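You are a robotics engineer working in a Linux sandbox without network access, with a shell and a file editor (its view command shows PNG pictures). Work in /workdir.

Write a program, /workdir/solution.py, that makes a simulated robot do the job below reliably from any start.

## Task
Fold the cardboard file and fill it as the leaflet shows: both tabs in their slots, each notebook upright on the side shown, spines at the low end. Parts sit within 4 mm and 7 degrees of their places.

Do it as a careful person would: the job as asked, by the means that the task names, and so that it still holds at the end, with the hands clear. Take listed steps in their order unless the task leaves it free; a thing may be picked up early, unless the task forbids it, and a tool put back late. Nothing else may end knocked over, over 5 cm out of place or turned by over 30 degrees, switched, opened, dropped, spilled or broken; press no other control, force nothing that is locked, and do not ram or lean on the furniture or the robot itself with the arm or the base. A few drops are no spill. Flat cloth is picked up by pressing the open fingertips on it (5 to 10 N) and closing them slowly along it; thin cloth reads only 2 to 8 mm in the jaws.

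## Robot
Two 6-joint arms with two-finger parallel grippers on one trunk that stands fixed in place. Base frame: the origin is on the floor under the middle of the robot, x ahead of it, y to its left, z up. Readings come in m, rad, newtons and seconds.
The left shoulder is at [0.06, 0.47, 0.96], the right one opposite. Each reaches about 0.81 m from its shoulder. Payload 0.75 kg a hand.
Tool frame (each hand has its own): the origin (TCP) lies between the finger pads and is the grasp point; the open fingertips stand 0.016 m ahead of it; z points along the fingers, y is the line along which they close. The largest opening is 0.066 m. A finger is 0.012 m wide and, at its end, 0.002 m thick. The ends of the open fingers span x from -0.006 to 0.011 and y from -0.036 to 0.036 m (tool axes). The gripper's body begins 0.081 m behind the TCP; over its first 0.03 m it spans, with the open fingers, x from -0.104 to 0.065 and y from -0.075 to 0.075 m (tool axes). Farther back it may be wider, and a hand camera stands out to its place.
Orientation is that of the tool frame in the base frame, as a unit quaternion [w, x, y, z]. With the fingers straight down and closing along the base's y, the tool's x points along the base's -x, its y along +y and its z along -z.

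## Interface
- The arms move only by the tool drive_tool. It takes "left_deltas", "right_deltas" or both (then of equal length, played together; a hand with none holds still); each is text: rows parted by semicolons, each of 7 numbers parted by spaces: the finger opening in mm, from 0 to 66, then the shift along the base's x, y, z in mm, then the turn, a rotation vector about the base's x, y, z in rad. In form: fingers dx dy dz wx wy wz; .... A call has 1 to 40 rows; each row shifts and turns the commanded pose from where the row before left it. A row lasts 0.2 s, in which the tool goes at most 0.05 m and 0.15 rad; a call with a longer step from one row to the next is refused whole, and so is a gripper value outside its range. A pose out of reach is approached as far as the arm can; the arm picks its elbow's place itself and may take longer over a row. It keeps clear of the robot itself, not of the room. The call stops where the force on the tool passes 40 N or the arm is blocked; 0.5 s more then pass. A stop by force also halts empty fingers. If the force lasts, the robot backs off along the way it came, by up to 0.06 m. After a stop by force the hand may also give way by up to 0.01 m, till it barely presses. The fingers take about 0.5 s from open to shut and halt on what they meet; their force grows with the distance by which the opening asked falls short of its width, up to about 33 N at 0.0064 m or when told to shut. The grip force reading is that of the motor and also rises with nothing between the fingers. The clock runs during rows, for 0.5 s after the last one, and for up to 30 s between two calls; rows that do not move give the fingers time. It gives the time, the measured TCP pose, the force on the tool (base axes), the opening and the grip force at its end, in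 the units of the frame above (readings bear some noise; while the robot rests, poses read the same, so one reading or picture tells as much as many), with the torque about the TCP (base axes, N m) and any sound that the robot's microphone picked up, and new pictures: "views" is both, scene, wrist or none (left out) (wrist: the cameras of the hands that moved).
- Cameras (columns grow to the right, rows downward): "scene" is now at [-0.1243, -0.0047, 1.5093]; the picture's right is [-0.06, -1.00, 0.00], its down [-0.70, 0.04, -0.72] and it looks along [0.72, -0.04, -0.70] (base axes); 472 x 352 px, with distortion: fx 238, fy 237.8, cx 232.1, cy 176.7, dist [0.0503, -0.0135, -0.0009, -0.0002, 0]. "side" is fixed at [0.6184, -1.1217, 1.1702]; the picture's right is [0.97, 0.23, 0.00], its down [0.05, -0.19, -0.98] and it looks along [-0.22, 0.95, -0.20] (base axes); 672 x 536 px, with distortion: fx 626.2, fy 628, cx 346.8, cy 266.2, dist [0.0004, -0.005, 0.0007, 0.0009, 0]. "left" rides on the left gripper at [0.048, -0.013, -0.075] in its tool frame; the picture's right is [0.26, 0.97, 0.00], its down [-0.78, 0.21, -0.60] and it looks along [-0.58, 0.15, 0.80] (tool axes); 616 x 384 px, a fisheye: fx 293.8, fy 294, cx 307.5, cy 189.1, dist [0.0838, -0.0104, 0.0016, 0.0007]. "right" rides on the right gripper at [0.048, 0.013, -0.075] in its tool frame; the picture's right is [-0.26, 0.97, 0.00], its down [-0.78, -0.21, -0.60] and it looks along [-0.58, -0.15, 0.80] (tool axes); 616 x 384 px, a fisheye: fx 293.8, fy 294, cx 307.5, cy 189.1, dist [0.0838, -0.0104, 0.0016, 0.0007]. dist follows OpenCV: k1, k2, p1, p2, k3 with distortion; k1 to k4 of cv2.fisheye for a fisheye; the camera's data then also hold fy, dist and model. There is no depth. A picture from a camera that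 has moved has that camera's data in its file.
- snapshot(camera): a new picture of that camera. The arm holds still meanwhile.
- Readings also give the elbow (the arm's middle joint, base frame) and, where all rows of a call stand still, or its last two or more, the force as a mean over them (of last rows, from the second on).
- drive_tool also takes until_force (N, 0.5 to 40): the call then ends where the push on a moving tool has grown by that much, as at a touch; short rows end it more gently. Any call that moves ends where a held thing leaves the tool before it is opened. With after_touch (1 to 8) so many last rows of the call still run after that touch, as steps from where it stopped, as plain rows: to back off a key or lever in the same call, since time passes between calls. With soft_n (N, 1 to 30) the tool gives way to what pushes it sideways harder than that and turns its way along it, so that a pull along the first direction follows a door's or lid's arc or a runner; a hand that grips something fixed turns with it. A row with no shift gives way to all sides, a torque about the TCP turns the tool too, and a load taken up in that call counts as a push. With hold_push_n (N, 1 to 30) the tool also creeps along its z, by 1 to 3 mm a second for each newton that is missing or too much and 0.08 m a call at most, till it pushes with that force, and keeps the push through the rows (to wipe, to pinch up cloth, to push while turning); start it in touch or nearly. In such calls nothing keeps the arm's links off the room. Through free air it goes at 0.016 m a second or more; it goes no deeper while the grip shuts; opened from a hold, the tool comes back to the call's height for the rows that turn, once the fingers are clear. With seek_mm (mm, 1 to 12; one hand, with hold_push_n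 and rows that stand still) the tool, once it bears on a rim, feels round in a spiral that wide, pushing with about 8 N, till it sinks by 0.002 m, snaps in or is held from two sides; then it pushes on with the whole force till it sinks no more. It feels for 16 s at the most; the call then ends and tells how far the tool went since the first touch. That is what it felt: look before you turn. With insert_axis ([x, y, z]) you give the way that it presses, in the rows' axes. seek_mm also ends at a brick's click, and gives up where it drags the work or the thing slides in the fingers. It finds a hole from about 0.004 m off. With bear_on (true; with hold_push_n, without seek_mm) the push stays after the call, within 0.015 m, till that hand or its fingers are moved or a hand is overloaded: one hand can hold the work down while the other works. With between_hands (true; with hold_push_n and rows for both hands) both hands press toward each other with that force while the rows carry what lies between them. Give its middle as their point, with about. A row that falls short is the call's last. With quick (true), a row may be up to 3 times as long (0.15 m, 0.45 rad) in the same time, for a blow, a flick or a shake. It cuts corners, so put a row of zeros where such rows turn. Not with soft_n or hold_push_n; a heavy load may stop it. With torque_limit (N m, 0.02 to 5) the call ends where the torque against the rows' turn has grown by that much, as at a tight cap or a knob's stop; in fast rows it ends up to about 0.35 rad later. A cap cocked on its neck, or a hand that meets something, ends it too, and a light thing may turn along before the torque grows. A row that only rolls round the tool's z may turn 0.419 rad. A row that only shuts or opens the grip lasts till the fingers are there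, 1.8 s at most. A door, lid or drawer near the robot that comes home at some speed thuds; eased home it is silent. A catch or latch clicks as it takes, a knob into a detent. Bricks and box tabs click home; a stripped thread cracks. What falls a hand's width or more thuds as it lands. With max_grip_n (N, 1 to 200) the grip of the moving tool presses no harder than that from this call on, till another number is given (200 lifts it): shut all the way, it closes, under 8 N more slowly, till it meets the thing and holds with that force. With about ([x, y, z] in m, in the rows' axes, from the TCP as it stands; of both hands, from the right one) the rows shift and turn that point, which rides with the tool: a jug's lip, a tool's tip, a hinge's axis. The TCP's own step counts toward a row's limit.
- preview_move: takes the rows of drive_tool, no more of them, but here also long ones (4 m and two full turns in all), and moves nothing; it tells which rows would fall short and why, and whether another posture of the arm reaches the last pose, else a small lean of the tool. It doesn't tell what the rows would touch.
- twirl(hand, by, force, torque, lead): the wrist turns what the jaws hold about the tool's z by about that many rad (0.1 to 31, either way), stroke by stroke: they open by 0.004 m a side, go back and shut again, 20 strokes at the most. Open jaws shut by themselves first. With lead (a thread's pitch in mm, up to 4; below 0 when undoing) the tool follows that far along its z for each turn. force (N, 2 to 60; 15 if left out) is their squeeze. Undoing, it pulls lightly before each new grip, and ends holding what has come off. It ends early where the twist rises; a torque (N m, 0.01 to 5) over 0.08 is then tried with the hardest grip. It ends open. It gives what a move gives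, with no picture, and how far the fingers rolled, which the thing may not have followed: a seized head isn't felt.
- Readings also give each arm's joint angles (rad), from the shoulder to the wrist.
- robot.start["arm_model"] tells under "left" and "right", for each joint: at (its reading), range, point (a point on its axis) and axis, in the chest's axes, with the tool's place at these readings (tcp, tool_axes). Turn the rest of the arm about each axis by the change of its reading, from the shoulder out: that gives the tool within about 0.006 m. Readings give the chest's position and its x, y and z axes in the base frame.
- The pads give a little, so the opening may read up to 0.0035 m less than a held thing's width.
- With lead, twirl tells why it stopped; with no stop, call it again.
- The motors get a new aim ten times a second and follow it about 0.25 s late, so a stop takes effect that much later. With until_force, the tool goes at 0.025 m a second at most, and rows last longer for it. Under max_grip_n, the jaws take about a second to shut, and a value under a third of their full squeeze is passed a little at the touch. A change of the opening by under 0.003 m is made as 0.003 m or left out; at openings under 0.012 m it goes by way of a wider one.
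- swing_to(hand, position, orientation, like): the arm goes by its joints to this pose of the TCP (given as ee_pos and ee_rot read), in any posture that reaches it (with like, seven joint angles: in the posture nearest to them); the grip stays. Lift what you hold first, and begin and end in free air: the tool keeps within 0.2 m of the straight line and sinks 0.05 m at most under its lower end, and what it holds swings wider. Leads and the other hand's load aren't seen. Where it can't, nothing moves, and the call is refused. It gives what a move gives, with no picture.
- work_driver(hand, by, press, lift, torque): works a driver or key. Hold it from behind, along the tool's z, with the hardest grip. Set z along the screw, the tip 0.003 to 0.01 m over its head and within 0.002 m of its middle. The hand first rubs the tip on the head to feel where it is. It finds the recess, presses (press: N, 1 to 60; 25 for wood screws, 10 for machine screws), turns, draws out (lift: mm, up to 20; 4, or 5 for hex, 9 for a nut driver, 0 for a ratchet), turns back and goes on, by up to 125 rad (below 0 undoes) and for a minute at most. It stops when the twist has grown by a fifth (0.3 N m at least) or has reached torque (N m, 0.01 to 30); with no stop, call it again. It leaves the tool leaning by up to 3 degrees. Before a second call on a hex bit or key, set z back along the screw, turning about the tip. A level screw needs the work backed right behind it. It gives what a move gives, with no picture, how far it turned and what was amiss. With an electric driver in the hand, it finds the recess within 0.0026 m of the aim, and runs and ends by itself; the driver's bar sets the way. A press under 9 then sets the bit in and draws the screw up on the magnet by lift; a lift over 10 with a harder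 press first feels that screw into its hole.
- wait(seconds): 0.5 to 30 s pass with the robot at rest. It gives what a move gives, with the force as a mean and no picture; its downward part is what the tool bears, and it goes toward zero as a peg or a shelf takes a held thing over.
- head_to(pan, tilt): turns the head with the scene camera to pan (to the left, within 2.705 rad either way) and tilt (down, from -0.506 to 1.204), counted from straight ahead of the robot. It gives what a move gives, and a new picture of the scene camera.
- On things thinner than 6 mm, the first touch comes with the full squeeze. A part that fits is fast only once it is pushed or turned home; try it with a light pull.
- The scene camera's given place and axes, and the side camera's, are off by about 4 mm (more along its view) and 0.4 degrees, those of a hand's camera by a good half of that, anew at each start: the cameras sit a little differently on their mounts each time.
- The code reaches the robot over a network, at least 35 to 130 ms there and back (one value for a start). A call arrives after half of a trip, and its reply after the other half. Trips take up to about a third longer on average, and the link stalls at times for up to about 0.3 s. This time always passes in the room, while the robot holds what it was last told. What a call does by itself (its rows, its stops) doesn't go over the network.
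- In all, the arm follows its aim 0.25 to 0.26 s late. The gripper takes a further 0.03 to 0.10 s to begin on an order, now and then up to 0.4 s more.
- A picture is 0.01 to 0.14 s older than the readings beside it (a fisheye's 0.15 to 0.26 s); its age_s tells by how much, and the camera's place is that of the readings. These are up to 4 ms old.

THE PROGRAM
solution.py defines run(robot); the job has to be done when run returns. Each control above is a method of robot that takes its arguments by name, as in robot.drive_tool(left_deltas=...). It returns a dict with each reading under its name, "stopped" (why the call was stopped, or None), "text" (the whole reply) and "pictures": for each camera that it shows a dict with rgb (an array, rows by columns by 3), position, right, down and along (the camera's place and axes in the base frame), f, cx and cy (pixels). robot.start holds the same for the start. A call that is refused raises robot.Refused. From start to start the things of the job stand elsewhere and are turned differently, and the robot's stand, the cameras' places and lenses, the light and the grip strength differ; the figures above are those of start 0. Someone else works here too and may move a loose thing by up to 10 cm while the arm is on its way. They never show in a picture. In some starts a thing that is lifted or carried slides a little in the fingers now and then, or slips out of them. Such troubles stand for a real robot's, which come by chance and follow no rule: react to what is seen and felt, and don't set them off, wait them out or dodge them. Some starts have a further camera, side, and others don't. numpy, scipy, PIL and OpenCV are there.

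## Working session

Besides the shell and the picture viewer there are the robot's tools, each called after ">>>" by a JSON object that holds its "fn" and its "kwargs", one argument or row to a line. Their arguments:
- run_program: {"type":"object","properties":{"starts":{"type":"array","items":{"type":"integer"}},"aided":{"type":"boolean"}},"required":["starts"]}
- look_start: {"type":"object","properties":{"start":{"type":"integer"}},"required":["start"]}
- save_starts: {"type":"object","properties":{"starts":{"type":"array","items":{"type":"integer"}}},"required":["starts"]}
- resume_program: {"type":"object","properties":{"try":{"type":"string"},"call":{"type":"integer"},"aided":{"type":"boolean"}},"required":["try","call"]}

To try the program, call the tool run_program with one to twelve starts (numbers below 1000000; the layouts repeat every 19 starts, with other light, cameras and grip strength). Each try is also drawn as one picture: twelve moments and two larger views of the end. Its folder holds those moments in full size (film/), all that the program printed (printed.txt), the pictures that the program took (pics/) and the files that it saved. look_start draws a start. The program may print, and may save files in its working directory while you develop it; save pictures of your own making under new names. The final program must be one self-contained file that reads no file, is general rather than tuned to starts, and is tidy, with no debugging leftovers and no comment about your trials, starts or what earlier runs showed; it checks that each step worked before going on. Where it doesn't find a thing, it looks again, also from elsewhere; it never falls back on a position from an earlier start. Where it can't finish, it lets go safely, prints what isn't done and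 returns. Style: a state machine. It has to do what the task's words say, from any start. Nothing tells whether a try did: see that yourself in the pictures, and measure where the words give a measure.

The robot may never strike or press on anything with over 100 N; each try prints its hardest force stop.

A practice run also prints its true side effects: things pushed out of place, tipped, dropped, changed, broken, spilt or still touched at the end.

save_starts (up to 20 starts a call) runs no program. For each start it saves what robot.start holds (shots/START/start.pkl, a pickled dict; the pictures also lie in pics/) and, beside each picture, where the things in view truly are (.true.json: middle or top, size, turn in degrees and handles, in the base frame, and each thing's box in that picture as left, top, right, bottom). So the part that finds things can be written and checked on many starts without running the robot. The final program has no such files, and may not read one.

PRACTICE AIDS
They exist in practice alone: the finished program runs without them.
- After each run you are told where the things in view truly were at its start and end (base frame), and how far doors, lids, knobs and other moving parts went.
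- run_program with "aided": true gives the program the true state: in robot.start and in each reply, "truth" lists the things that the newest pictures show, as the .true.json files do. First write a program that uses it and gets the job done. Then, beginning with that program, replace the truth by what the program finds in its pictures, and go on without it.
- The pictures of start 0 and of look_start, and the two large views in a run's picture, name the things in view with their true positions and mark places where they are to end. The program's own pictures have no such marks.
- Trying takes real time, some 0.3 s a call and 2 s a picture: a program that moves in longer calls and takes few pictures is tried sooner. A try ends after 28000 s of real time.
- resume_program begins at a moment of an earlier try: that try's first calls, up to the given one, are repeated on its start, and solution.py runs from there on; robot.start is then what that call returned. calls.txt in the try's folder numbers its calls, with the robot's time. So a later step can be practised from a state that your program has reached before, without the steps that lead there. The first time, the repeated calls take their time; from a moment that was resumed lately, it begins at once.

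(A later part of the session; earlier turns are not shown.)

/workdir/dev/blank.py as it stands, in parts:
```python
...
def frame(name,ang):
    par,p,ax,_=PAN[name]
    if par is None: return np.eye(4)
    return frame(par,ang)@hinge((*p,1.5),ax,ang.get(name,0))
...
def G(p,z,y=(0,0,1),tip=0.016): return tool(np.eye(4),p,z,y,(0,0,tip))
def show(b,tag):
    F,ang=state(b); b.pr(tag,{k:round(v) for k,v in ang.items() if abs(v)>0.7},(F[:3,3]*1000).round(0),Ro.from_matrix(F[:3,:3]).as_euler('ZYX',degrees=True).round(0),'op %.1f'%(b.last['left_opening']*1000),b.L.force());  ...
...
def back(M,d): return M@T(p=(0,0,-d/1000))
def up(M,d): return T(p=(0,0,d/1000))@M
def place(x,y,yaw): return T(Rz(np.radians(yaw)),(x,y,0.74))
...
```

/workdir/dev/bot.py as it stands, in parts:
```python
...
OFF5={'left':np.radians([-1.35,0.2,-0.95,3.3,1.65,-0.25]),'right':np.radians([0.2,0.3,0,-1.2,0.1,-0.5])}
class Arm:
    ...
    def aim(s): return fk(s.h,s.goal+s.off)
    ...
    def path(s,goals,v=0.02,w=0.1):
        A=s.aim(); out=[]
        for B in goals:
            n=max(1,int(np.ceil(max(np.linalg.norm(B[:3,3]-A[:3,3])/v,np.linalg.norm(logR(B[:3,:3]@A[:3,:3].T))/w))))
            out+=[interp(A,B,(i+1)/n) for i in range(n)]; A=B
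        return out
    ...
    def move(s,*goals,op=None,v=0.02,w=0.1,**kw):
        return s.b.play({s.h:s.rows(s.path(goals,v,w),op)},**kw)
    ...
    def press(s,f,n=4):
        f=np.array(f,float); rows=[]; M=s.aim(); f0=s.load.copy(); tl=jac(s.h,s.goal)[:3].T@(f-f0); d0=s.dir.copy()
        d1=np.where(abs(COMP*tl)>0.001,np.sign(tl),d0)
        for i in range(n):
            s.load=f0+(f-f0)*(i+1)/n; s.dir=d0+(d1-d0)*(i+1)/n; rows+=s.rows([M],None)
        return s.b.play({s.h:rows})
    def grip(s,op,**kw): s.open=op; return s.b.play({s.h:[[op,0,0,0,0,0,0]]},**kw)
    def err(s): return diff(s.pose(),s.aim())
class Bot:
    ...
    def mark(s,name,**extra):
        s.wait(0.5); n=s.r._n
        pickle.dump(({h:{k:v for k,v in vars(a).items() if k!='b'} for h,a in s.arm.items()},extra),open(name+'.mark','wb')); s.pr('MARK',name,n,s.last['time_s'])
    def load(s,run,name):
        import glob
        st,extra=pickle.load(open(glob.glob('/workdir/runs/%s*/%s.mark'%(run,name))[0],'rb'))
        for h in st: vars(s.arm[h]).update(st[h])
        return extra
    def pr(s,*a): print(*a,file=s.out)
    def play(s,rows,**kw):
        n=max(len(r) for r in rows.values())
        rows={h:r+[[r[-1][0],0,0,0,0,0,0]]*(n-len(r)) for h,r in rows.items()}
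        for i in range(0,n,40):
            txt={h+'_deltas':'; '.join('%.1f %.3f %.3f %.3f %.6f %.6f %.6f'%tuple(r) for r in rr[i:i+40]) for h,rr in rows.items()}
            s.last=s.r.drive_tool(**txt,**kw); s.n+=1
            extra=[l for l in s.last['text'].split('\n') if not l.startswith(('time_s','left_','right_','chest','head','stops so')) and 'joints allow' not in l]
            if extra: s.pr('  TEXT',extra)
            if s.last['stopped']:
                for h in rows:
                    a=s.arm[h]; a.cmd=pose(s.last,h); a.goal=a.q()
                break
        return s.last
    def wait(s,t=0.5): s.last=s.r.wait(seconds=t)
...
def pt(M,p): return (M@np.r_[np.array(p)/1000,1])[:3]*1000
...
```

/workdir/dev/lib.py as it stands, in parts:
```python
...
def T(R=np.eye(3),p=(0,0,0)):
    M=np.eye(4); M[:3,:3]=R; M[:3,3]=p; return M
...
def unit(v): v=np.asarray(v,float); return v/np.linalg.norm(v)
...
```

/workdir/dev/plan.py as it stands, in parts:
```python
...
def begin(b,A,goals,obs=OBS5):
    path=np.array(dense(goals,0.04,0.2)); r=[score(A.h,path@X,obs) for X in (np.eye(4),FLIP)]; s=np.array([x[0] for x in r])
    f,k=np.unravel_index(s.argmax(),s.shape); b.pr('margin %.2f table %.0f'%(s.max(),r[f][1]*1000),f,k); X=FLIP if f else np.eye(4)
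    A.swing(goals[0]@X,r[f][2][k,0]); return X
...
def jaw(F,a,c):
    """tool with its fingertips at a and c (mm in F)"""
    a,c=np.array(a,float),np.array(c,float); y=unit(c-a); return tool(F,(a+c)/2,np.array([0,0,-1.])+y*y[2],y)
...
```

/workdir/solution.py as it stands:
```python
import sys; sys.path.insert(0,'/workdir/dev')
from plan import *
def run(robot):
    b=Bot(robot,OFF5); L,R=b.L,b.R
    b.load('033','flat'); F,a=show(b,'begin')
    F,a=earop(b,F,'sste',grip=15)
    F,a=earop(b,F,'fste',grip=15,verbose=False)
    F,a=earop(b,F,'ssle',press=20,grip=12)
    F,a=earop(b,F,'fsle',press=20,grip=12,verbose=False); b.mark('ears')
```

```bash
cd /workdir; cat runs/033_start5/solution.py | tail -n +3; cat runs/033_start5/out.txt | cut -c1-170;  cat runs/038_start5/solution.py | tail -n +3; cat runs/038_start5/out.txt | cut -c1-170; for r in 021 022 023; do echo "== $r"; cat runs/${r}_start5/solution.py | tail -n +3; cat runs/${r}_start5/out.txt | cut -c1-170; done
```

```text
def run(robot):
    b=Bot(robot,OFF5); L,R=b.L,b.R
    F,a=show(b,'begin')
    P=lambda F,z:tool(F,(-185,0,z),dirv(180,85),(0,1,0)); W=place(0.38,0.29,-90)
    X=begin(b,L,[P(F,60),P(F,0),P(W,0)]); L.move(P(F,10)@X,op=66); L.move(P(F,1)@X,v=0.004); L.grip(0,max_grip_n=25)
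    L.move(P(F,6)@X,P(W,6)@X,P(W,2)@X,v=0.015); L.grip(66); L.move(P(W,60)@X); F,a=show(b,'dragged'); b.mark('flat')
    F,a=hook(b,F,(-94,58),(-1,0),27.4,30,(10,20,35,50,70,90))
    F,a=hook(b,F,(94,100),(1,0),27.5,30,(10,20,35,50,70,90))
    F,a=hook(b,F,(-103,-31.5),(0,-1),49.5,10,(5,10,20,30,40),press=22,grip=15)
begin {} [419. 108. 739.] [-96.   0.   0.] op 66.0 [-1.  -0.2 -0.2]
margin 0.54 table 75 0 0
dragged {} [381. 287. 740.] [-89.   0.  -0.] op 65.6 [-1.6  0.6 -3.9]
MARK flat 11 12.7
margin 0.48 table 40 0 0
touch left cmd 1.5 meas [-93.77  57.29   3.18] contact cmd 3.7241138414254604 [-0.8  0.7  9.6]
dz 2.2241138414254604
hooked {} [381. 288. 740.] [-89.   0.  -0.] op 57.1 [ 1.  -0.4 22.5]
e 10 {'ssle': 10} [381. 288. 740.] [-89.   0.  -0.] op 56.8 [-10.3   3.3  22.3]
   chord 57.0 10.1
e 20 {'ssle': 20} [381. 288. 740.] [-89.   0.  -0.] op 55.8 [-11.1   2.7  21.5]
   chord 56.1 9.6
e 35 {'ssle': 35} [381. 288. 740.] [-89.  -0.  -0.] op 54.1 [-10.2   2.7  21.4]
   chord 54.0 9.1
e 50 {'ssle': 49} [381. 288. 740.] [-89.  -0.  -0.] op 48.6 [-9.5  6.  22.5]
   chord 51.0 8.9
e 70 {'ssle': 60} [382. 288. 740.] [-89.  -0.  -0.] op 39.1 [-9.1  8.7 21.4]
   chord 45.6 7.7
e 90 {'ssle': 71} [382. 287. 740.] [-90.  -0.  -0.] op 34.3 [-10.9  10.   23.1]
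   chord 38.9 9.4
free {'ssle': 33} [381. 257. 740.] [-92.   0.  -0.] op 54.1 [-0.5  1.4 -4.3]
margin 0.35 table 40 1 0
touch left cmd -1.0 meas [96.   98.94  4.06] contact cmd 3.23116209688145 [-9.4  6.  11.4]
dz 1.7311620968814498
hooked {'ssle': 33} [382. 256. 740.] [-92.  -0.  -0.] op 59.2 [ 1.8 -1.4 24.7]
e 10 {'sste': 11, 'ssle': 33} [382. 256. 740.] [-92.  -0.  -0.] op 58.8 [ 5.8 -6.8  6.1]
   chord 57.1 9.9
e 20 {'ssle': 33} [383. 255. 740.] [-92.  -0.  -0.] op 46.2 [ 4.8 -3.1  5.7]
   chord 56.2 0.3
e 35 {'ssle': 33} [384. 251. 740.] [-92.  -0.   0.] op 19.7 [ 2.5 -1.5 -1. ]
   chord 54.1 0.0
e 50 {'ssle': 33} [384. 250. 740.] [-93.   0.  -0.] op 0.0 [ 6.3 -3.5 -1.2]
   chord 51.1 14.4
e 70 {'ssle': 33} [383. 252. 740.] [-92.   0.  -0.] op 0.0 [ 5.5 -3.1 -3.8]
   chord 45.7 14.2
e 90 {'ssle': 33} [383. 252. 740.] [-92.  -0.  -0.] op 0.0 [ 3.4 -4.   8. ]
   chord 38.9 15.2
free {'ssle': 33} [383. 260. 740.] [-92.   0.  -0.] op 29.9 [-1.6 -0.7 -4.4]
margin 0.42 table 58 0 0
touch left cmd -1.0 meas [-103.91  -55.3     2.29] contact cmd 2.2241405329239368 [-3.5  2.9 19.9]
dz 0.7241405329239368
hooked {'ssle': 33} [382. 260. 740.] [-91.  -0.   0.] op 59.2 [-2.   1.3 27. ]
e 5 {'fs': 5, 'fsle': 1, 'ssle': 33} [383. 260. 740.] [-91.  -0.  -0.] op 58.8 [-12.6   5.1  26.1]
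   chord 59.3 13.5
e 10 {'fs': 9, 'fsle': 3, 'ssle': 33} [384. 260. 740.] [-90.  -0.   0.] op 58.1 [-12.4   3.6  25.4]
   chord 59.0 16.1
e 20 {'ssle': 33} [385. 261. 740.] [-87.  -0.  -0.] op 31.6 [ 2.1 -0.2 11.7]
   chord 58.3 0.8
e 30 {'ssle': 33} [378. 262. 740.] [-86.  -0.   0.] op 1.4 [-5.7  2.3  2. ]
   chord 57.3 0.1
e 40 {'ssle': 33} [378. 262. 740.] [-86.  -0.   0.] op 0.0 [-6.5  1.3  2.4]
   chord 56.1 25.9
free {'ssle': 33} [384. 261. 740.] [-86.  -0.   0.] op 29.9 [-1.5  0.1 -4.6]
def run(robot):
    b=Bot(robot,OFF5); L,R=b.L,b.R
    b.load('033','flat'); F,a=show(b,'begin')
    F,a=hook(b,F,(94,100),(1,0),27.5,30,(10,22,55),press=24,grip=16)
    F,a=hook(b,F,(94,-100),(1,0),27.5,30,(10,22,55),press=24,grip=20)
    F,a=hook(b,F,(-94,58),(-1,0),27.4,30,(22,55),press=20,grip=12)
    F,a=hook(b,F,(-94,-58),(-1,0),27.4,30,(22,55),press=20,grip=16); b.mark('hooked')
begin {} [381. 287. 740.] [-89.   0.  -0.] op 65.6 [-0.2 -0.4 -4.5]
margin 0.40 table 67 1 0
touch left cmd 1.5 meas [95.85 99.98  4.07] contact cmd 4.033715392433963 [-1.6  0.5  9.3]
hooked {} [381. 286. 740.] [-89.  -0.  -0.] op 58.1 [ 0.3 -0.9 28.3]
e 10 {'sste': 10} [381. 286. 740.] [-89.  -0.  -0.] op 57.8 [ 3.1 -4.7 20.3]
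   chord 57.1 14.4 [-2.51 -2.17 -0.37  0.31  0.28  0.16]
e 22 {'sste': 23} [381. 286. 740.] [-89.  -0.  -0.] op 56.8 [ 3.2 -4.4 20.1]
   chord 56.0 15.2 [-2.37 -2.47 -0.24 -0.01  0.25 -0.  ]
e 55 {'sste': 13} [381. 284. 740.] [-90.  -0.  -0.] op 24.5 [ 2.   0.4 18.7]
   chord 49.8 0.0 [-2.7   2.54 -5.27  0.53  0.7  -0.18]
free {'sste': 13} [379. 283. 740.] [-90.  -0.   0.] op 8.2 [-1.3  0.7 -4.6]
margin 0.35 table 68 1 0
touch left cmd 4.0 meas [ 94.77 -99.93   6.49] contact cmd 7.052364362980731 [-0.4  2.2 10. ]
hooked {'sste': 13} [380. 287. 740.] [-92.  -0.   0.] op 50.7 [ 1.1 -4.7 22.2]
e 10 {'sste': 13, 'fste': 1} [382. 287. 740.] [-92.  -0.   0.] op 17.3 [-0.6  3.7 17.3]
   chord 57.1 3.3 [-3.26  6.42 -4.75  1.04  0.74  0.1 ]
e 22 {'sste': 13, 'fste': 1} [382. 282. 740.] [-92.   0.   0.] op 0.0 [ 3.  -0.4 13.9]
   chord 56.0 26.7 [-2.66  7.08 -7.61  1.48  0.84 -0.17]
free {'sste': 13, 'fste': 1} [381. 284. 740.] [-92.  -0.   0.] op 8.2 [-1.2  1.2 -4.7]
margin 0.62 table 68 0 0
touch left cmd -1.0 meas [-96.35  57.01   2.73] contact cmd 2.7619553747368757 [-5.5  0.9 16.3]
hooked {'sste': 13, 'fste': 1} [382. 287. 740.] [-92.   0.  -0.] op 51.3 [ 1.   2.7 24.8]
e 22 {'ssle': 21, 'sste': 13, 'fste': 1} [382. 287. 740.] [-92.  -0.  -0.] op 50.0 [-4.3  5.3 24.1]
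   chord 55.9 9.9 [-1.67  5.96 -0.14  0.68  0.43  0.33]
e 55 {'ssle': 51, 'sste': 13, 'fste': 1} [382. 287. 740.] [-92.  -0.  -0.] op 45.2 [-5.2  6.6 24.4]
   chord 49.7 8.7 [-1.57  6.67  0.13  0.78  0.5   0.5 ]
free {'ssle': 24, 'sste': 13, 'fste': 1} [382. 283. 740.] [-92.  -0.  -0.] op 52.4 [ 0.   1.3 -4.2]
margin 0.44 table 68 0 0
touch left cmd -1.0 meas [-95.65 -58.27   2.16] contact cmd 2.4674570697038756 [-3.9  1.9 23.4]
hooked {'ssle': 24, 'sste': 13, 'fste': 1} [382. 286. 740.] [-92.  -0.   0.] op 52.0 [ 2.1 -2.2 26.3]
e 22 {'ssle': 24, 'fsle': 20, 'sste': 13, 'fste': 1} [382. 286. 740.] [-92.  -0.   0.] op 51.0 [-4.4  6.6 22.7]
   chord 55.9 15.0 [-2.49  3.97 -0.34  0.53  0.42  0.26]
e 55 {'ssle': 24, 'fsle': 26, 'sste': 13, 'fste': 1} [382. 281. 740.] [-91.  -0.   0.] op 36.0 [-1.8  5.1  5.5]
   chord 49.7 0.0 [-2.6   7.16 -1.1   1.09  0.56  0.23]
free {'ssle': 24, 'fsle': 18, 'sste': 13, 'fste': 1} [380. 284. 740.] [-92.   0.   0.] op 8.2 [-0.6  0.2 -4.3]
MARK hooked 78 107.4
== 021
def run(robot):
    b=Bot(robot,OFF5); L,R=b.L,b.R
    b.load('016','free'); F,a=show(b,'begin')
    g=G((-205,0,1.5),(1,0,0)); P=lambda F,h1,h2:F@frame('liw',dict(low=h1,lwt=h2,liw=h2))@g
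    W=place(0.39,0.26,-90)
    path=[P(W,42,5),P(W,20,20),P(W,0,35),P(W,0,50),P(W,0,62),P(W,0,73)]
    L.move(up(L.aim(),40)); X=begin(b,L,[back(P(F,42,5),50),P(F,42,5)]+path); g=g@X
    L.move(back(P(F,42,5),50),P(F,42,5),op=30); L.grip(0); show(b,'grip')
    for M in path: L.move(M@X); F,a=show(b,'curl')
    b.mark('curled',g=g,W=W)
    sg=np.sign(g[2,1])
    def push(h1,h2,pitch,op,r=-207):
        q=pt(frame('liw',dict(low=h1,lwt=h2,liw=h2)),(r,0,0)); z=dirv(180,pitch); n=np.array([-np.sin(np.radians(pitch)),0,np.cos(np.radians(pitch))])
        return tool(W,q-n*op/2,z,-n*sg)
    L.move(push(0,73,38,10),op=10); L.move(push(0,73,55,24),op=24); L.move(push(0,75,80,30),op=30); show(b,'rolled')
    for h2 in (82,89):
        L.move(push(0,h2,85,30),v=0.006); show(b,'push %d'%h2)
    b.wait(2); L.move(push(0,70,85,30),push(0,55,85,30),v=0.01); L.move(up(L.aim(),80)); show(b,'free'); b.mark('free')
begin {'liw': 7, 'lwt': 3, 'low': 42, 'ssle': 1, 'fs': 17, 'ss': 18} [376. 240. 740.] [-90.   0.   0.] op 44.9 [-1.  -1.6 -3.9]
margin 0.46 table 22 1 0
grip {'liw': 8, 'lwt': 4, 'low': 40, 'ssle': 1, 'fs': 17, 'ss': 18} [376. 240. 740.] [-90.  -0.  -0.] op 1.7 [0.9 1.4 2.8]
curl {'liw': 8, 'lwt': 5, 'low': 38, 'ssle': 1, 'fs': 17, 'ss': 18} [389. 260. 741.] [-90.   0.  -1.] op 1.7 [-5.9 -2.2  1.7]
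curl {'liw': 25, 'lwt': 15, 'low': 19, 'ssle': 1, 'fs': 17, 'ss': 18} [390. 261. 740.] [-90.   0.  -0.] op 1.7 [5.8 0.4 0.1]
curl {'liw': 49, 'lwt': 19, 'low': 1, 'ssle': 1, 'fs': 17, 'ss': 18} [390. 261. 740.] [-90.  -0.  -0.] op 1.7 [ 5.4  1.2 -0.1]
curl {'liw': 79, 'lwt': 17, 'low': 3, 'ssle': 1, 'fs': 17, 'ss': 18} [392. 258. 740.] [-90.  -0.   0.] op 1.7 [-5.5  1.7  1.4]
curl {'liw': 103, 'lwt': 17, 'low': 3, 'ssle': 1, 'fs': 17, 'ss': 18} [391. 258. 740.] [-90.  -0.  -0.] op 1.7 [-5.3  3.8  2.8]
curl {'liw': 125, 'lwt': 17, 'low': 4, 'ssle': 1, 'fs': 17, 'ss': 18} [390. 258. 740.] [-90.  -0.  -0.] op 1.7 [-5.3  4.1  3. ]
MARK curled 20 176.2
rolled {'liw': 130, 'lwt': 12, 'low': 2, 'ssle': 1, 'fs': 17, 'ss': 18} [390. 250. 740.] [-90.   0.  -0.] op 29.9 [ 5.5 -2.3 -2.4]
push 82 {'liw': 144, 'lwt': 13, 'ssle': 1, 'fs': 17, 'ss': 18} [390. 249. 740.] [-90.   0.  -0.] op 29.9 [ 1.9 -1.1  2.8]
push 89 {'liw': 154, 'lwt': 18, 'ssle': 1, 'fs': 17, 'ss': 18} [392. 248. 740.] [-90.  -0.  -0.] op 29.9 [-5.   3.2  3.8]
free {'liw': 89, 'lwt': 7, 'low': 13, 'ssle': 1, 'fs': 17, 'ss': 18} [391. 247. 740.] [-90.   0.  -0.] op 29.9 [-1.2 -0.1 -4.4]
MARK free 33 189.2
== 022
def run(robot):
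    b=Bot(robot,OFF5); L,R=b.L,b.R
    b.load('016','free'); F,a=show(b,'begin'); L.move(up(L.aim(),60))
    F,a=flatten(b,F,-97)
    F,a=foldop(b,'ssle',F,a,(-102,62),-20,42,138,W2=place(0.39,0.25,-92))
    F,a=foldop(b,'fsle',F,a,(-102,-62),20,42,138,W2=place(0.34,0.19,-60)); b.mark('ears')
    F,a=foldop(b,'ss',F,a,(15,115),-70,42,100,W2=place(0.45,0.25,-85))
    F,a=foldop(b,'fs',F,a,(15,-115),90,42,100,W2=place(0.40,0.25,-90)); b.mark('sides')
begin {'liw': 7, 'lwt': 3, 'low': 42, 'ssle': 1, 'fs': 17, 'ss': 18} [376. 240. 740.] [-90.   0.   0.] op 44.9 [-1.  -1.6 -3.9]
margin 0.57 table 72 1 0
pressed {'liw': 7, 'lwt': 3, 'ssle': 1, 'fs': 17, 'ss': 18} [376. 240. 740.] [-90.  -0.   0.] op 56.1 [-0.9  0.7 20.9]
flat {'liw': 7, 'lwt': 3, 'low': 12, 'ssle': 1, 'fs': 17, 'ss': 18} [377. 239. 740.] [-90.   0.  -0.] op 56.1 [-1.1  0.4 -4.2]
margin 0.33 table 27 1 0
grip {'liw': 7, 'lwt': 3, 'low': 14, 'ssle': 27, 'fs': 16, 'ss': 15} [368. 228. 742.] [-92.   0.  -4.] op 3.7 [ 3.3 -1.5 -1. ]
fold 138 {'liw': 7, 'lwt': 3, 'low': 14, 'ssle': 135, 'fs': 16, 'ss': 15} [394. 234. 746.] [-77.  -0. -11.] op 1.7 [-5.6  3.1  7.7]
free ssle {'liw': 7, 'lwt': 3, 'low': 14, 'ssle': 76, 'fs': 15, 'ss': 15} [379. 251. 740.] [-94.  -0.  -0.] op 23.8 [-2.   0.3 -4.1]
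margin 0.01 table 25 1 0
  TEXT ['stops so far: 1, the hardest at 40 N', 'stopped in row 3 (left hand): the force on the tool passed its limit at 40 N (the readings are from after the stop); the 
  TEXT ['stops so far: 1, the hardest at 40 N']
grip {'liw': 7, 'lwt': 3, 'low': 14, 'fsle': 28, 'ssle': 76, 'fs': 14, 'ss': 15} [384. 241. 743.] [-93.  -0.   5.] op 3.7 [-3.  -0.8 -1.2]
  TEXT ['stops so far: 1, the hardest at 40 N']
  TEXT ['stops so far: 1, the hardest at 40 N']
fold 138 {'liw': 7, 'lwt': 3, 'low': 14, 'fsle': 136, 'ssle': 76, 'fs': 14, 'ss': 15} [367. 252. 747.] [-108.   -0.   12.] op 1.7 [-2.8  3.2  7.1]
  TEXT ['stops so far: 1, the hardest at 40 N']
  TEXT ['stops so far: 1, the hardest at 40 N']
  TEXT ['stops so far: 1, the hardest at 40 N']
free fsle {'liw': 7, 'lwt': 3, 'low': 14, 'fsle': 76, 'ssle': 76, 'fs': 14, 'ss': 15} [354. 197. 740.] [-59.  -0.  -0.] op 23.8 [-0.8 -0.8 -3.9]
MARK ears 39 218.4
margin 0.15 table 25 1 0
  TEXT ['stops so far: 1, the hardest at 40 N']
  TEXT ['stops so far: 1, the hardest at 40 N']
  TEXT ['stops so far: 1, the hardest at 40 N']
grip {'liw': 7, 'lwt': 3, 'low': 14, 'fsle': 76, 'ssle': 76, 'fs': 14, 'ss': 28} [352. 197. 745.] [-61.  -0.   8.] op 3.1 [ 8.4 -0.6 -4. ]
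  TEXT ['stops so far: 1, the hardest at 40 N']
  TEXT ['stops so far: 1, the hardest at 40 N']
fold 100 {'liw': 7, 'lwt': 3, 'low': 10, 'fsle': 76, 'ssle': 75, 'fs': 14, 'ss': 94} [351. 195. 742.] [-60.  -0.   4.] op 2.0 [ 4.  -4.2  1.6]
  TEXT ['stops so far: 1, the hardest at 40 N']
  TEXT ['stops so far: 1, the hardest at 40 N']
  TEXT ['stops so far: 1, the hardest at 40 N']
free ss {'liw': 7, 'lwt': 3, 'low': 13, 'fsle': 76, 'ssle': 75, 'fs': 14, 'ss': 50} [453. 249. 740.] [-85.  -0.   0.] op 23.8 [-15.1   3.5  -1.7]
margin -0.05 table 28 0 0
  TEXT ["left hand out of reach, approached as far as the arm can: row 1 (row 1: the arm would meet the robot's body; short by 0.01 m and 0.017 rad)", 'stops so far: 1, t
  TEXT ['stops so far: 1, the hardest at 40 N']
  TEXT ['stops so far: 1, the hardest at 40 N']
grip {'liw': 7, 'lwt': 3, 'low': 13, 'fsle': 76, 'ssle': 75, 'fs': 14, 'ss': 50} [453. 249. 740.] [-85.  -0.   0.] op 0.0 [-0.8  0.9 -5. ]
  TEXT ['stops so far: 1, the hardest at 40 N']
  TEXT ['stops so far: 1, the hardest at 40 N']
fold 100 {'liw': 7, 'lwt': 3, 'low': 13, 'fsle': 76, 'ssle': 75, 'fs': 14, 'ss': 50} [453. 249. 740.] [-85.  -0.   0.] op 0.0 [-7.3  3.8 -1. ]
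  TEXT ['stops so far: 1, the hardest at 40 N']
  TEXT ['stops so far: 1, the hardest at 40 N']
  TEXT ['stops so far: 1, the hardest at 40 N']
free fs {'liw': 7, 'lwt': 3, 'low': 13, 'fsle': 76, 'ssle': 75, 'fs': 14, 'ss': 50} [453. 249. 740.] [-85.  -0.   0.] op 24.1 [ 0.  -0.5 -4.2]
MARK sides 66 262.2
== 023
def run(robot):
    b=Bot(robot,OFF5); L,R=b.L,b.R
    b.load('022','sides'); F,a=show(b,'begin')
    F,a=foldop(b,'fs',F,a,(-30,-97),48,55,105,W2=place(0.40,0.25,-90)); b.mark('sides')
    g=G((-205,0,1.5),(1,0,0)); P=lambda F,h1,h3:F@frame('liw',dict(low=h1,lwt=10,liw=h3))@g
    W=place(0.39,0.26,-90); c=pt(F@frame('liw',a),(-208,0,0))/1000
    U=under(P(F,25,7),c,30,c[2]*1000-750); U0=T(p=-0.03*unit(U[:3,2]*[1,1,0]))@U
    path=[P(W,40,10),P(W,60,15),P(W,75,20),P(W,80,40),P(W,80,70)]
    X=begin(b,L,[up(U0,70),U0,U,P(F,25,7)]+path); g=g@X; U=U@X
    L.move(U0@X,op=30); L.move(U,v=0.008); L.move(*[interp(U,P(F,25,7),k) for k in (.25,.5,.75,1,1,1)],op=[22,15,8,0,0,0],v=1); show(b,'grip')
    for M in path: L.move(M@X); F,a=show(b,'curl')
    b.mark('curled',g=g,W=W)
begin {'fs': 14, 'fsle': 76, 'ss': 50, 'ssle': 75, 'low': 13, 'lwt': 3, 'liw': 7} [453. 249. 740.] [-85.  -0.   0.] op 24.1 [ 0.5 -0.7 -4.3]
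margin 0.39 table 23 0 1
grip {'fs': 40, 'fsle': 76, 'ss': 49, 'ssle': 75, 'low': 13, 'lwt': 3, 'liw': 7} [458. 248. 745.] [-83.  -0. -10.] op 2.4 [-1.4  1.3 -0.3]
fold 105 {'fs': 96, 'fsle': 75, 'ss': 49, 'ssle': 75, 'low': 1, 'lwt': 3, 'liw': 7, 'tow': 2} [451. 244. 744.] [-85.   0.  -8.] op 2.0 [-7.9  2.2 10.7]
free fs {'fs': 52, 'fsle': 75, 'ss': 48, 'ssle': 75, 'low': 13, 'lwt': 3, 'liw': 7} [396. 245. 740.] [-91.  -0.   0.] op 23.8 [-0.4 -0.8 -3.6]
MARK sides 16 283.1
margin 0.35 table 40 1 0
grip {'fs': 52, 'fsle': 75, 'ss': 48, 'ssle': 75, 'low': 25, 'lwt': 6, 'liw': 11} [397. 249. 741.] [-91.   0.  -0.] op 1.7 [ 5.4  1.  -4.7]
curl {'fs': 52, 'fsle': 75, 'ss': 48, 'ssle': 75, 'low': 38, 'lwt': 8, 'liw': 13, 'tow': 1} [392. 264. 742.] [-89.   1.   0.] op 1.7 [ 5.5  1.5 -3.3]
curl {'fs': 51, 'fsle': 75, 'ss': 48, 'ssle': 75, 'low': 54, 'lwt': 11, 'liw': 18, 'tow': 2} [393. 258. 743.] [-90.   2.   0.] op 1.7 [-0.9  0.2 -5.7]
curl {'fs': 51, 'fsle': 75, 'ss': 48, 'ssle': 75, 'low': 68, 'lwt': 14, 'liw': 21, 'tow': 2} [392. 253. 743.] [-90.   2.   0.] op 1.7 [-5.5  3.5  0.5]
curl {'fs': 51, 'fsle': 78, 'ss': 48, 'ssle': 77, 'low': 75, 'lwt': 21, 'liw': 33, 'tow': 1} [391. 254. 742.] [-90.   1.   0.] op 1.7 [-5.   4.4  0.3]
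curl {'fs': 51, 'fsle': 80, 'ss': 48, 'ssle': 79, 'low': 77, 'lwt': 21, 'liw': 61} [392. 255. 740.] [-91.   0.   0.] op 1.7 [-5.   5.6  2.8]
MARK curled 32 300.4
```

```bash
cd /workdir; sed -i "s/'stops so')/'stops so')/" dev/bot.py; cat > dev/ops.py <<'E'
from plan import *
Z=np.array([0,0,1.])
def cs(e): return np.array([np.cos(np.radians(e)),np.sin(np.radians(e))])
def hook(b,F,H,u,r,d,e1,press=20,grip=12,gap=6,dz=1.5):
    L=b.L; u=np.r_[unit(u),0]; H=np.r_[H,0.]
    a=H-d*u+3*Z; c=lambda e,g=0:H+(r+g)*(cs(e)[0]*u+cs(e)[1]*Z)
    P=lambda e,g=0:up(jaw(F,a,c(e,g)),dz); X=begin(b,L,[up(P(0),60),P(0),P(e1)])
    L.move(up(P(0,gap),12)@X,op=d+r+gap); L.move(P(0,gap)@X,v=0.004); L.press((0,0,-press)); L.grip(0,max_grip_n=grip); w0=b.last['left_opening']*1000
    L.move(*[P(e)@X for e in np.linspace(0,e1,5)[1:]],w=0.05); w=b.last['left_opening']*1000; b.pr('hook',w0,w,b.last['left_grasp_force'],L.err())
    b.wait(1.5); L.load[:]=0; L.move(up(L.aim(),5),op=w+8); L.move(up(L.aim(),70)); return show(b,'hooked')
def gp(q,gam): return G((*q,1.5),(*cs(gam),0))
def reach(F,a,name,edge,gam,t0,op,depth=20,zmin=2.5):
    """open-jaw pose with the lower finger as a ramp under the panel's edge point; and the grip transform"""
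    M=F@frame(name,{**a,name:t0})@gp(edge,gam); n=M[:3,1]*np.sign(M[2,1]); z=M[:3,2]
    c=pt(F@frame(name,a),(*edge,0))/1000; d=np.clip((c[2]-0.74-zmin/1000-0.002*n[2])/-z[2],0.002,depth/1000)
    U=T(M[:3,:3],c+z*(d-0.016)+n*op/2000)
    return U,gp(np.array(edge)+1000*d*cs(gam),gam),d*1000
def take(b,U,op,X,last=2.0):
    L=b.L; h=unit(U[:3,2]*[1,1,0]); n=U[:3,1]*np.sign(U[2,1])
    L.move(T(p=-0.025*h)@U@X,op=op); L.move(T(p=0.002*h)@U@X,v=0.008)
    ops=np.linspace(op,last,5)[1:]; L.move(*[T(p=0.002*h-n*(op-o)/2000)@U@X for o in ops],op=ops,v=1,max_grip_n=200); L.grip(0)
def pre(U): U0=T(p=-0.025*unit(U[:3,2]*[1,1,0]))@U; return [up(U0,60),U0,U]
def lowear(b,F,a,k,W2=None,roll=50,e=78):
    L=b.L; s=1 if k=='s' else -1; n=k+'sle'; U,g,d=reach(F,a,n,(-121.4,57*s),0,45,24); b.pr('depth',d)
    g2=gp((-100,57*s),0); W2=F if W2 is None else W2
    P=lambda t,r=0,g=g,F=F:F@frame(n,{n:t,k+'s':r})@g
    X=begin(b,L,pre(U)+[P(t) for t in (45,90,138,e)]+[P(e,roll,g2),P(e,20,g2,W2)]); take(b,U,24,X); show(b,'grip')
    L.move(*[P(t)@X for t in np.linspace(45,138,8)]); show(b,'fold'); b.wait(1.5); L.move(*[P(t)@X for t in np.linspace(138,e,5)])
    L.grip(16); L.move(P(e,0,g2)@X,v=0.005); L.grip(0); show(b,'regrip')
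    L.move(*[P(e,r,g2)@X for r in np.linspace(0,roll,6)],w=0.07); show(b,'roll'); b.wait(1.5)
    L.move(*[P(e,r,g2)@X for r in np.linspace(roll,22,4)],P(e,22,g2,W2)@X); L.grip(24); L.move(back(L.aim(),70)); return show(b,'free')
def flap(b,F,a,n,edge,gam,t0,t1,W2=None,depth=20,rel=None,op=24):
    L=b.L; U,g,d=reach(F,a,n,edge,gam,t0,op,depth); b.pr('depth',d); W2=F if W2 is None else W2; rel=rel or 0.58*t1
    P=lambda t,F=F:F@frame(n,{**a,n:t})@g
    X=begin(b,L,pre(U)+[P(t) for t in np.linspace(t0,t1,5)]+[P(rel),P(rel,W2)]); take(b,U,op,X); show(b,'grip')
    L.move(*[P(t)@X for t in np.linspace(t0,t1,8)]); show(b,'fold'); b.wait(1.5); L.move(*[P(t)@X for t in np.linspace(t1,rel,5)],P(rel,W2)@X)
    L.grip(24); L.move(back(L.aim(),60),up(back(L.aim(),60),30)); return show(b,'free '+n)
E
python3 - <<'E'
import re
s=open('/workdir/dev/bot.py').read()
s=s.replace("if not l.startswith(('time_s','left_','right_','chest','head','stops so'))","if not l.startswith(('time_s','left_','right_','chest','head','stops so'))")
print('stops so' in s)
E
cat > solution.py <<'E'
import sys; sys.path.insert(0,'/workdir/dev')
from ops import *
def run(robot):
    b=Bot(robot,OFF5); L,R=b.L,b.R
    b.load('033','flat'); F,a=show(b,'begin'); W=place(0.38,0.29,-90)
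    F,a=hook(b,F,(-94,58),(-1,0),27.4,30,55)
    F,a=lowear(b,F,a,'s',W); b.mark('one')
    F,a=hook(b,F,(-94,-58),(-1,0),27.4,30,55)
    F,a=lowear(b,F,a,'f',W); b.mark('two')
E
```

```text
True
```

>>> {"fn": "resume_program", "kwargs": {
  "try": "033_start5",
  "call": 10,
  "aided": true
}}

```text
start 5: the program ran to its end; ended at 114 s after 65 calls; force stops 0; side effects: none; picture: runs/040_start5/film.png
truly, at the start (base frame, m): cardboard file middle [0.419, 0.108, 0.741], turned -96.0 degrees; orange notebook middle [0.377, -0.295, 0.842], turned -5.0 degrees; green notebook middle [0.371, -0.367, 0.855], turned -5.0 degrees; cardboard file first side middle [0.337, 0.104, 0.741], turned to -0.0 degrees (shut 90.0, open 0.0); cardboard file first side tall ear middle [0.319, 0.01, 0.741], turned to 0.0 degrees (shut 90.0, open 0.0); cardboard file tall outer wall middle [0.403, -0.049, 0.741], turned to 0.0 degrees (shut 90.0, open 0.0); notebook rack middle [0.374, -0.331, 0.775], turned -95.0 degrees; cardboard file second side middle [0.499, 0.088, 0.741], turned to -0.0 degrees (shut 90.0, open 0.0); cardboard file first side low ear middle [0.372, 0.22, 0.741], turned to 0.0 degrees (shut 90.0, open 0.0); cardboard file second side tall ear middle [0.498, -0.008, 0.741], turned to 0.0 degrees (shut 90.0, open 0.0); cardboard file tall wall top middle [0.397, -0.113, 0.741], turned to -0.0 degrees (shut 90.0, open 0.0); cardboard file low outer wall middle [0.432, 0.234, 0.741], turned to 0.0 degrees (shut 90.0, open 0.0); cardboard file tall inner wall middle [0.391, -0.175, 0.741], turned to -0.0 degrees (shut 90.0, open 0.0); cardboard file second side low ear middle [0.488, 0.209, 0.741], turned to 0.0 degrees (shut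 90.0, open 0.0); cardboard file low wall top middle [0.435, 0.266, 0.741], turned to -0.0 degrees (shut 90.0, open 0.0); cardboard file low inner wall middle [0.438, 0.297, 0.741], turned to -0.0 degrees (shut 90.0, open 0.0)
truly, at the end (base frame, m): cardboard file middle [0.401, 0.3, 0.741], turned -84.0 degrees; orange notebook middle [0.377, -0.295, 0.842], turned -5.0 degrees; green notebook middle [0.371, -0.367, 0.855], turned -5.0 degrees; cardboard file first side low ear middle [0.334, 0.39, 0.754], turned to 77.1 degrees (shut 90.0, open 0.0); cardboard file low outer wall middle [0.389, 0.426, 0.742], turned to 0.2 degrees (shut 90.0, open 0.0); cardboard file low wall top middle [0.386, 0.458, 0.742], turned to 0.0 degrees (shut 90.0, open 0.0); cardboard file second side low ear middle [0.448, 0.41, 0.751], turned to 32.2 degrees (shut 90.0, open 0.0); cardboard file low inner wall middle [0.383, 0.489, 0.742], turned to 0.2 degrees (shut 90.0, open 0.0); cardboard file first side middle [0.321, 0.28, 0.742], turned to 0.1 degrees (shut 90.0, open 0.0); cardboard file second side middle [0.483, 0.296, 0.747], turned to 5.9 degrees (shut 90.0, open 0.0); cardboard file first side tall ear middle [0.322, 0.184, 0.742], turned to 0.3 degrees (shut 90.0, open 0.0); cardboard file second side tall ear middle [0.501, 0.201, 0.747], turned to 0.0 degrees (shut 90.0, open 0.0); notebook rack middle [0.374, -0.331, 0.775], turned -95.0 degrees; cardboard file tall outer wall middle [0.416, 0.142, 0.741], turned to -0.0 degrees (shut 90.0, open 0.0); cardboard file tall wall top middle [0.423, 0.079, 0.742], turned to 0.1 degrees (shut 90.0, open 0.0); cardboard file tall inner wall middle [0.429, 0.017, 0.742], turned to -0.1 degrees (shut 90.0, open 0.0)
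truly, parts that move: cardboard file first side turns from 90 (shut) to 0 (open) degrees: -0 at the start, -0 to 14.5 on the way, 0.1 at the end; cardboard file first side tall ear turns from 90 (shut) to 0 (open) degrees: 0 at the start, 0 to 0.3 on the way, 0.3 at the end; cardboard file tall outer wall turns from 90 (shut) to 0 (open) degrees: 0 at the start, -2.2 to 3.2 on the way, -0 at the end; cardboard file second side turns from 90 (shut) to 0 (open) degrees: -0 at the start, -0.2 to 20.7 on the way, 5.9 at the end; cardboard file first side low ear turns from 90 (shut) to 0 (open) degrees: 0 at the start, 0 to 138.9 on the way, 77.1 at the end; cardboard file second side tall ear turns from 90 (shut) to 0 (open) degrees: 0 at the start, 0 to 0 on the way, 0 at the end; cardboard file tall wall top turns from 90 (shut) to 0 (open) degrees: -0 at the start, -0 to 2 on the way, 0.1 at the end; cardboard file low outer wall turns from 90 (shut) to 0 (open) degrees: 0 at the start, 0 to 1.6 on the way, 0.2 at the end
```

```bash
cd /workdir; dev/o
```

```text
/workdir/runs/040_start5
begin {} [381. 287. 740.] [-89.   0.  -0.] op 65.6 [-0.2 -0.4 -4.5]
margin 0.62 table 69 0 0
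hook 52.400000000000006 46.199999999999996 8.4 [0.69 8.   0.66 0.59 0.06 0.48]
hooked {'ssle': 24} [381. 286. 740.] [-89.  -0.   0.] op 54.1 [-1.8  0.  -4.9]
depth 10.63372461483018
margin -1.00 table 7 0 0
grip {'ssle': 29} [381. 284. 740.] [-90.  -0.  -0.] op 4.4 [-8.2 -4.6 14.7]
  TEXT ['left hand out of reach, approached as far as the arm can: row 10 (row 10: joint 6 at its end (1 is at the shoulder); short by 0.003 m and 0.087 rad)']
fold {'ssle': 80, 'tow': -1} [369. 289. 746.] [-91.  -1.  -3.] op 1.7 [-0.9  0.1 -2.7]
regrip {'ssle': 14, 'tow': 2, 'twt': 1} [354. 297. 763.] [-92.   6.  -3.] op 1.7 [-8.7 -0.3 10. ]
roll {'ssle': 26, 'ss': 21, 'fs': 8, 'tow': -2} [362. 289. 776.] [-93.  -6.  23.] op 2.0 [ 2.7  8.6 29.8]
free {'ssle': 32, 'ss': 6, 'fs': 1} [370. 294. 740.] [-90.   0.  -0.] op 23.8 [ 4.6  2.2 -4.7]
MARK one 34 60.9
margin 0.41 table 69 0 0
hook 52.699999999999996 44.5 8.0 [ 0.01  4.77 -0.19  0.69  0.12  0.08]
hooked {'ssle': 32, 'fsle': 23, 'ss': 6} [369. 286. 740.] [-89.   0.  -0.] op 52.4 [-1.2  1.2 -4.1]
depth 10.061509368675328
margin 0.45 table 6 1 0
grip {'ssle': 32, 'fsle': 14, 'ss': 6} [370. 283. 740.] [-89.  -0.   0.] op 6.1 [-5.2 -1.9 12.6]
fold {'ssle': 32, 'fsle': 138, 'ss': 6} [373. 290. 740.] [-89.  -0.   0.] op 1.7 [-2.3  1.7  9.2]
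regrip {'ssle': 32, 'fsle': 78, 'ss': 6} [372. 289. 740.] [-90.   0.   0.] op 1.7 [-2.5  0.6  3.3]
roll {'low': 2, 'ssle': 32, 'fsle': 81, 'ss': 8, 'fs': 14} [394. 292. 744.] [-85.  -0.  -8.] op 2.0 [-7.9 -0.3  5.7]
free {'ssle': 32, 'fsle': 77, 'ss': 6} [401. 300. 740.] [-84.   0.  -0.] op 23.8 [-2.   0.1 -5.2]
MARK two 66 113.7
```

```bash
cd /workdir; cat >> dev/ops.py <<'E'
def rollside(b,F,a,k,x,grip=20,press=8,r1=50,verbose=True):
    L=b.L; s=1 if k=='s' else -1; a0=a.get(k+'s',0)
    J=jaw(np.eye(4),(x,30*s,4),(x,92*s,1.5)); P=lambda r:up(F@frame(k+'s',{k+'s':r})@J,1.5)
    X=begin(b,L,[up(P(a0),60),P(a0),P(r1)]); L.move(up(P(a0),25)@X,op=62); L.move(P(a0)@X,v=0.005); L.press((0,0,-press)); L.grip(0,max_grip_n=grip); show(b,'pinched')
    for r in ((20,35,r1) if verbose else (r1,)):
        L.move(P(r-7)@X,P(r)@X,w=0.05); show(b,'roll %d'%r); b.pr('   ',b.last['left_grasp_force'],L.err())
    b.wait(1.5); L.move(P(35)@X,P(22)@X,w=0.08); L.load[:]=0; L.move(up(L.aim(),4),op=64); L.move(back(L.aim(),70)); return show(b,'free')
E
cat > solution.py <<'E'
import sys; sys.path.insert(0,'/workdir/dev')
from ops import *
def run(robot):
    b=Bot(robot,OFF5); L,R=b.L,b.R
    b.load('040','two'); F,a=show(b,'begin'); W=place(0.38,0.29,-90)
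    F,a=rollside(b,F,a,'f',-97)
    F,a=rollside(b,F,a,'s',-106); b.mark('rolled')
E
grep wait runs/040*/calls.txt | tail -2
```

```text
70 108.1 s wait
75 113.7 s wait
```

>>> {"fn": "resume_program", "kwargs": {
  "try": "040_start5",
  "call": 75,
  "aided": true
}}

```text
start 5: the program ran to its end; ended at 156 s after 36 calls; force stops 0; side effects: none; picture: runs/041_start5/film.png
truly, at the start (base frame, m): cardboard file middle [0.419, 0.108, 0.741], turned -96.0 degrees; orange notebook middle [0.377, -0.295, 0.842], turned -5.0 degrees; green notebook middle [0.371, -0.367, 0.855], turned -5.0 degrees; cardboard file first side middle [0.337, 0.104, 0.741], turned to -0.0 degrees (shut 90.0, open 0.0); cardboard file first side tall ear middle [0.319, 0.01, 0.741], turned to 0.0 degrees (shut 90.0, open 0.0); cardboard file tall outer wall middle [0.403, -0.049, 0.741], turned to 0.0 degrees (shut 90.0, open 0.0); notebook rack middle [0.374, -0.331, 0.775], turned -95.0 degrees; cardboard file second side middle [0.499, 0.088, 0.741], turned to -0.0 degrees (shut 90.0, open 0.0); cardboard file first side low ear middle [0.372, 0.22, 0.741], turned to 0.0 degrees (shut 90.0, open 0.0); cardboard file second side tall ear middle [0.498, -0.008, 0.741], turned to 0.0 degrees (shut 90.0, open 0.0); cardboard file tall wall top middle [0.397, -0.113, 0.741], turned to -0.0 degrees (shut 90.0, open 0.0); cardboard file low outer wall middle [0.432, 0.234, 0.741], turned to 0.0 degrees (shut 90.0, open 0.0); cardboard file tall inner wall middle [0.391, -0.175, 0.741], turned to -0.0 degrees (shut 90.0, open 0.0); cardboard file second side low ear middle [0.488, 0.209, 0.741], turned to 0.0 degrees (shut 90.0, open 0.0); cardboard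 file low wall top middle [0.435, 0.266, 0.741], turned to -0.0 degrees (shut 90.0, open 0.0); cardboard file low inner wall middle [0.438, 0.297, 0.741], turned to -0.0 degrees (shut 90.0, open 0.0)
truly, at the end (base frame, m): cardboard file middle [0.397, 0.296, 0.741], turned -85.0 degrees; orange notebook middle [0.377, -0.295, 0.842], turned -5.0 degrees; green notebook middle [0.371, -0.367, 0.855], turned -5.0 degrees; cardboard file second side low ear middle [0.441, 0.406, 0.758], turned to 31.4 degrees (shut 90.0, open 0.0); cardboard file low outer wall middle [0.385, 0.422, 0.741], turned to -0.0 degrees (shut 90.0, open 0.0); cardboard file low wall top middle [0.382, 0.454, 0.742], turned to 0.4 degrees (shut 90.0, open 0.0); cardboard file first side low ear middle [0.332, 0.39, 0.758], turned to 66.2 degrees (shut 90.0, open 0.0); cardboard file low inner wall middle [0.379, 0.486, 0.742], turned to 0.2 degrees (shut 90.0, open 0.0); cardboard file second side middle [0.475, 0.292, 0.761], turned to 22.4 degrees (shut 90.0, open 0.0); cardboard file first side middle [0.317, 0.277, 0.75], turned to 9.5 degrees (shut 90.0, open 0.0); cardboard file second side tall ear middle [0.492, 0.197, 0.764], turned to 0.0 degrees (shut 90.0, open 0.0); cardboard file first side tall ear middle [0.318, 0.181, 0.751], turned to 0.3 degrees (shut 90.0, open 0.0); notebook rack middle [0.374, -0.331, 0.775], turned -95.0 degrees; cardboard file tall outer wall middle [0.411, 0.139, 0.741], turned to -0.0 degrees (shut 90.0, open 0.0); cardboard file tall wall top middle [0.417, 0.075, 0.742], turned to 0.1 degrees (shut 90.0, open 0.0); blue cloth middle [0.8, 0.4, 0.761], its own corners [[0.834, 0.499, 0.741], [0.773, 0.404, 0.741], [0.747, 0.272, 0.741], [0.898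, 0.445, 0.744]], 24% lying open
truly, parts that move: cardboard file first side turns from 90 (shut) to 0 (open) degrees: -0 at the start, -0 to 27.2 on the way, 9.5 at the end; cardboard file first side tall ear turns from 90 (shut) to 0 (open) degrees: 0 at the start, 0 to 0.3 on the way, 0.3 at the end; cardboard file tall outer wall turns from 90 (shut) to 0 (open) degrees: 0 at the start, -2.2 to 3.2 on the way, -0 at the end; cardboard file second side turns from 90 (shut) to 0 (open) degrees: -0 at the start, -0.2 to 47.3 on the way, 22.4 at the end; cardboard file first side low ear turns from 90 (shut) to 0 (open) degrees: 0 at the start, 0 to 138.9 on the way, 66.2 at the end; cardboard file second side tall ear turns from 90 (shut) to 0 (open) degrees: 0 at the start, 0 to 0 on the way, 0 at the end; cardboard file tall wall top turns from 90 (shut) to 0 (open) degrees: -0 at the start, -0.2 to 2 on the way, 0.1 at the end; cardboard file low outer wall turns from 90 (shut) to 0 (open) degrees: 0 at the start, 0 to 2.3 on the way, -0 at the end
```

```bash
cd /workdir; dev/o
```

```text
/workdir/runs/041_start5
begin {'fsle': 77, 'ssle': 32, 'ss': 6} [401. 300. 740.] [-84.   0.  -0.] op 23.8 [-0.8 -0.8 -4.2]
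margin 0.42 table 34 0 0
pinched {'fsle': 77, 'ssle': 32, 'ss': 6} [401. 300. 740.] [-83.  -0.  -0.] op 54.4 [ 2.7  0.2 12.1]
roll 20 {'fsle': 76, 'ssle': 32, 'ss': 6} [405. 302. 740.] [-80.  -0.   0.] op 45.9 [-6.1  3.3  9.7]
    19.7 [-0.75  1.05 -1.2   0.1   0.39  0.13]
roll 35 {'fsle': 77, 'ssle': 32, 'fs': 12, 'ss': 6} [405. 302. 740.] [-80.  -0.  -0.] op 45.9 [-7.2  0.9  5.1]
    20.0 [-1.03  0.33 -1.8  -0.07  0.4  -0.13]
roll 50 {'fsle': 78, 'ssle': 32, 'fs': 27, 'ss': 6} [406. 301. 740.] [-80.   0.   0.] op 45.9 [-8.8  2.1  8.6]
    20.0 [-0.96  0.39 -1.82 -0.17  0.09 -0.01]
free {'fsle': 75, 'ssle': 32, 'fs': 10, 'ss': 5} [405. 299. 740.] [-82.   0.   0.] op 63.9 [-0.9 -0.6 -4.5]
margin -1.00 table 34 0 0
pinched {'fsle': 75, 'ssle': 30, 'fs': 10, 'ss': 5} [405. 298. 740.] [-82.   0.  -0.] op 45.6 [ 0.9  0.1 10. ]
roll 20 {'fsle': 75, 'ssle': 28, 'fs': 10, 'ss': 20} [404. 298. 740.] [-82.  -0.   0.] op 45.6 [ 7.2 -0.3  6.7]
    19.5 [-0.52  1.84 -2.82  0.18  0.15  0.07]
roll 35 {'fsle': 75, 'ssle': 28, 'fs': 10, 'ss': 33} [399. 296. 740.] [-82.   0.   0.] op 45.6 [ 5.  -0.9  5.1]
    19.7 [-0.1   0.32 -1.61 -0.32  0.32  1.  ]
roll 50 {'fsle': 66, 'ssle': 28, 'fs': 10, 'ss': 47} [397. 297. 740.] [-82.   0.  -0.] op 45.6 [ 4.1 -2.2  8.6]
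    19.7 [-0.83 -1.39 -1.47 -0.75  0.3   0.27]
  TEXT ["left hand out of reach, approached as far as the arm can: row 6 (row 6: the arm can't take that pose from this posture; short by 0.004 m and 0.035 rad)"]
free {'fsle': 66, 'ssle': 31, 'fs': 10, 'ss': 22} [397. 296. 740.] [-85.   0.   0.] op 63.6 [ 5.6 -0.8 -2.6]
MARK rolled 37 156.0
```

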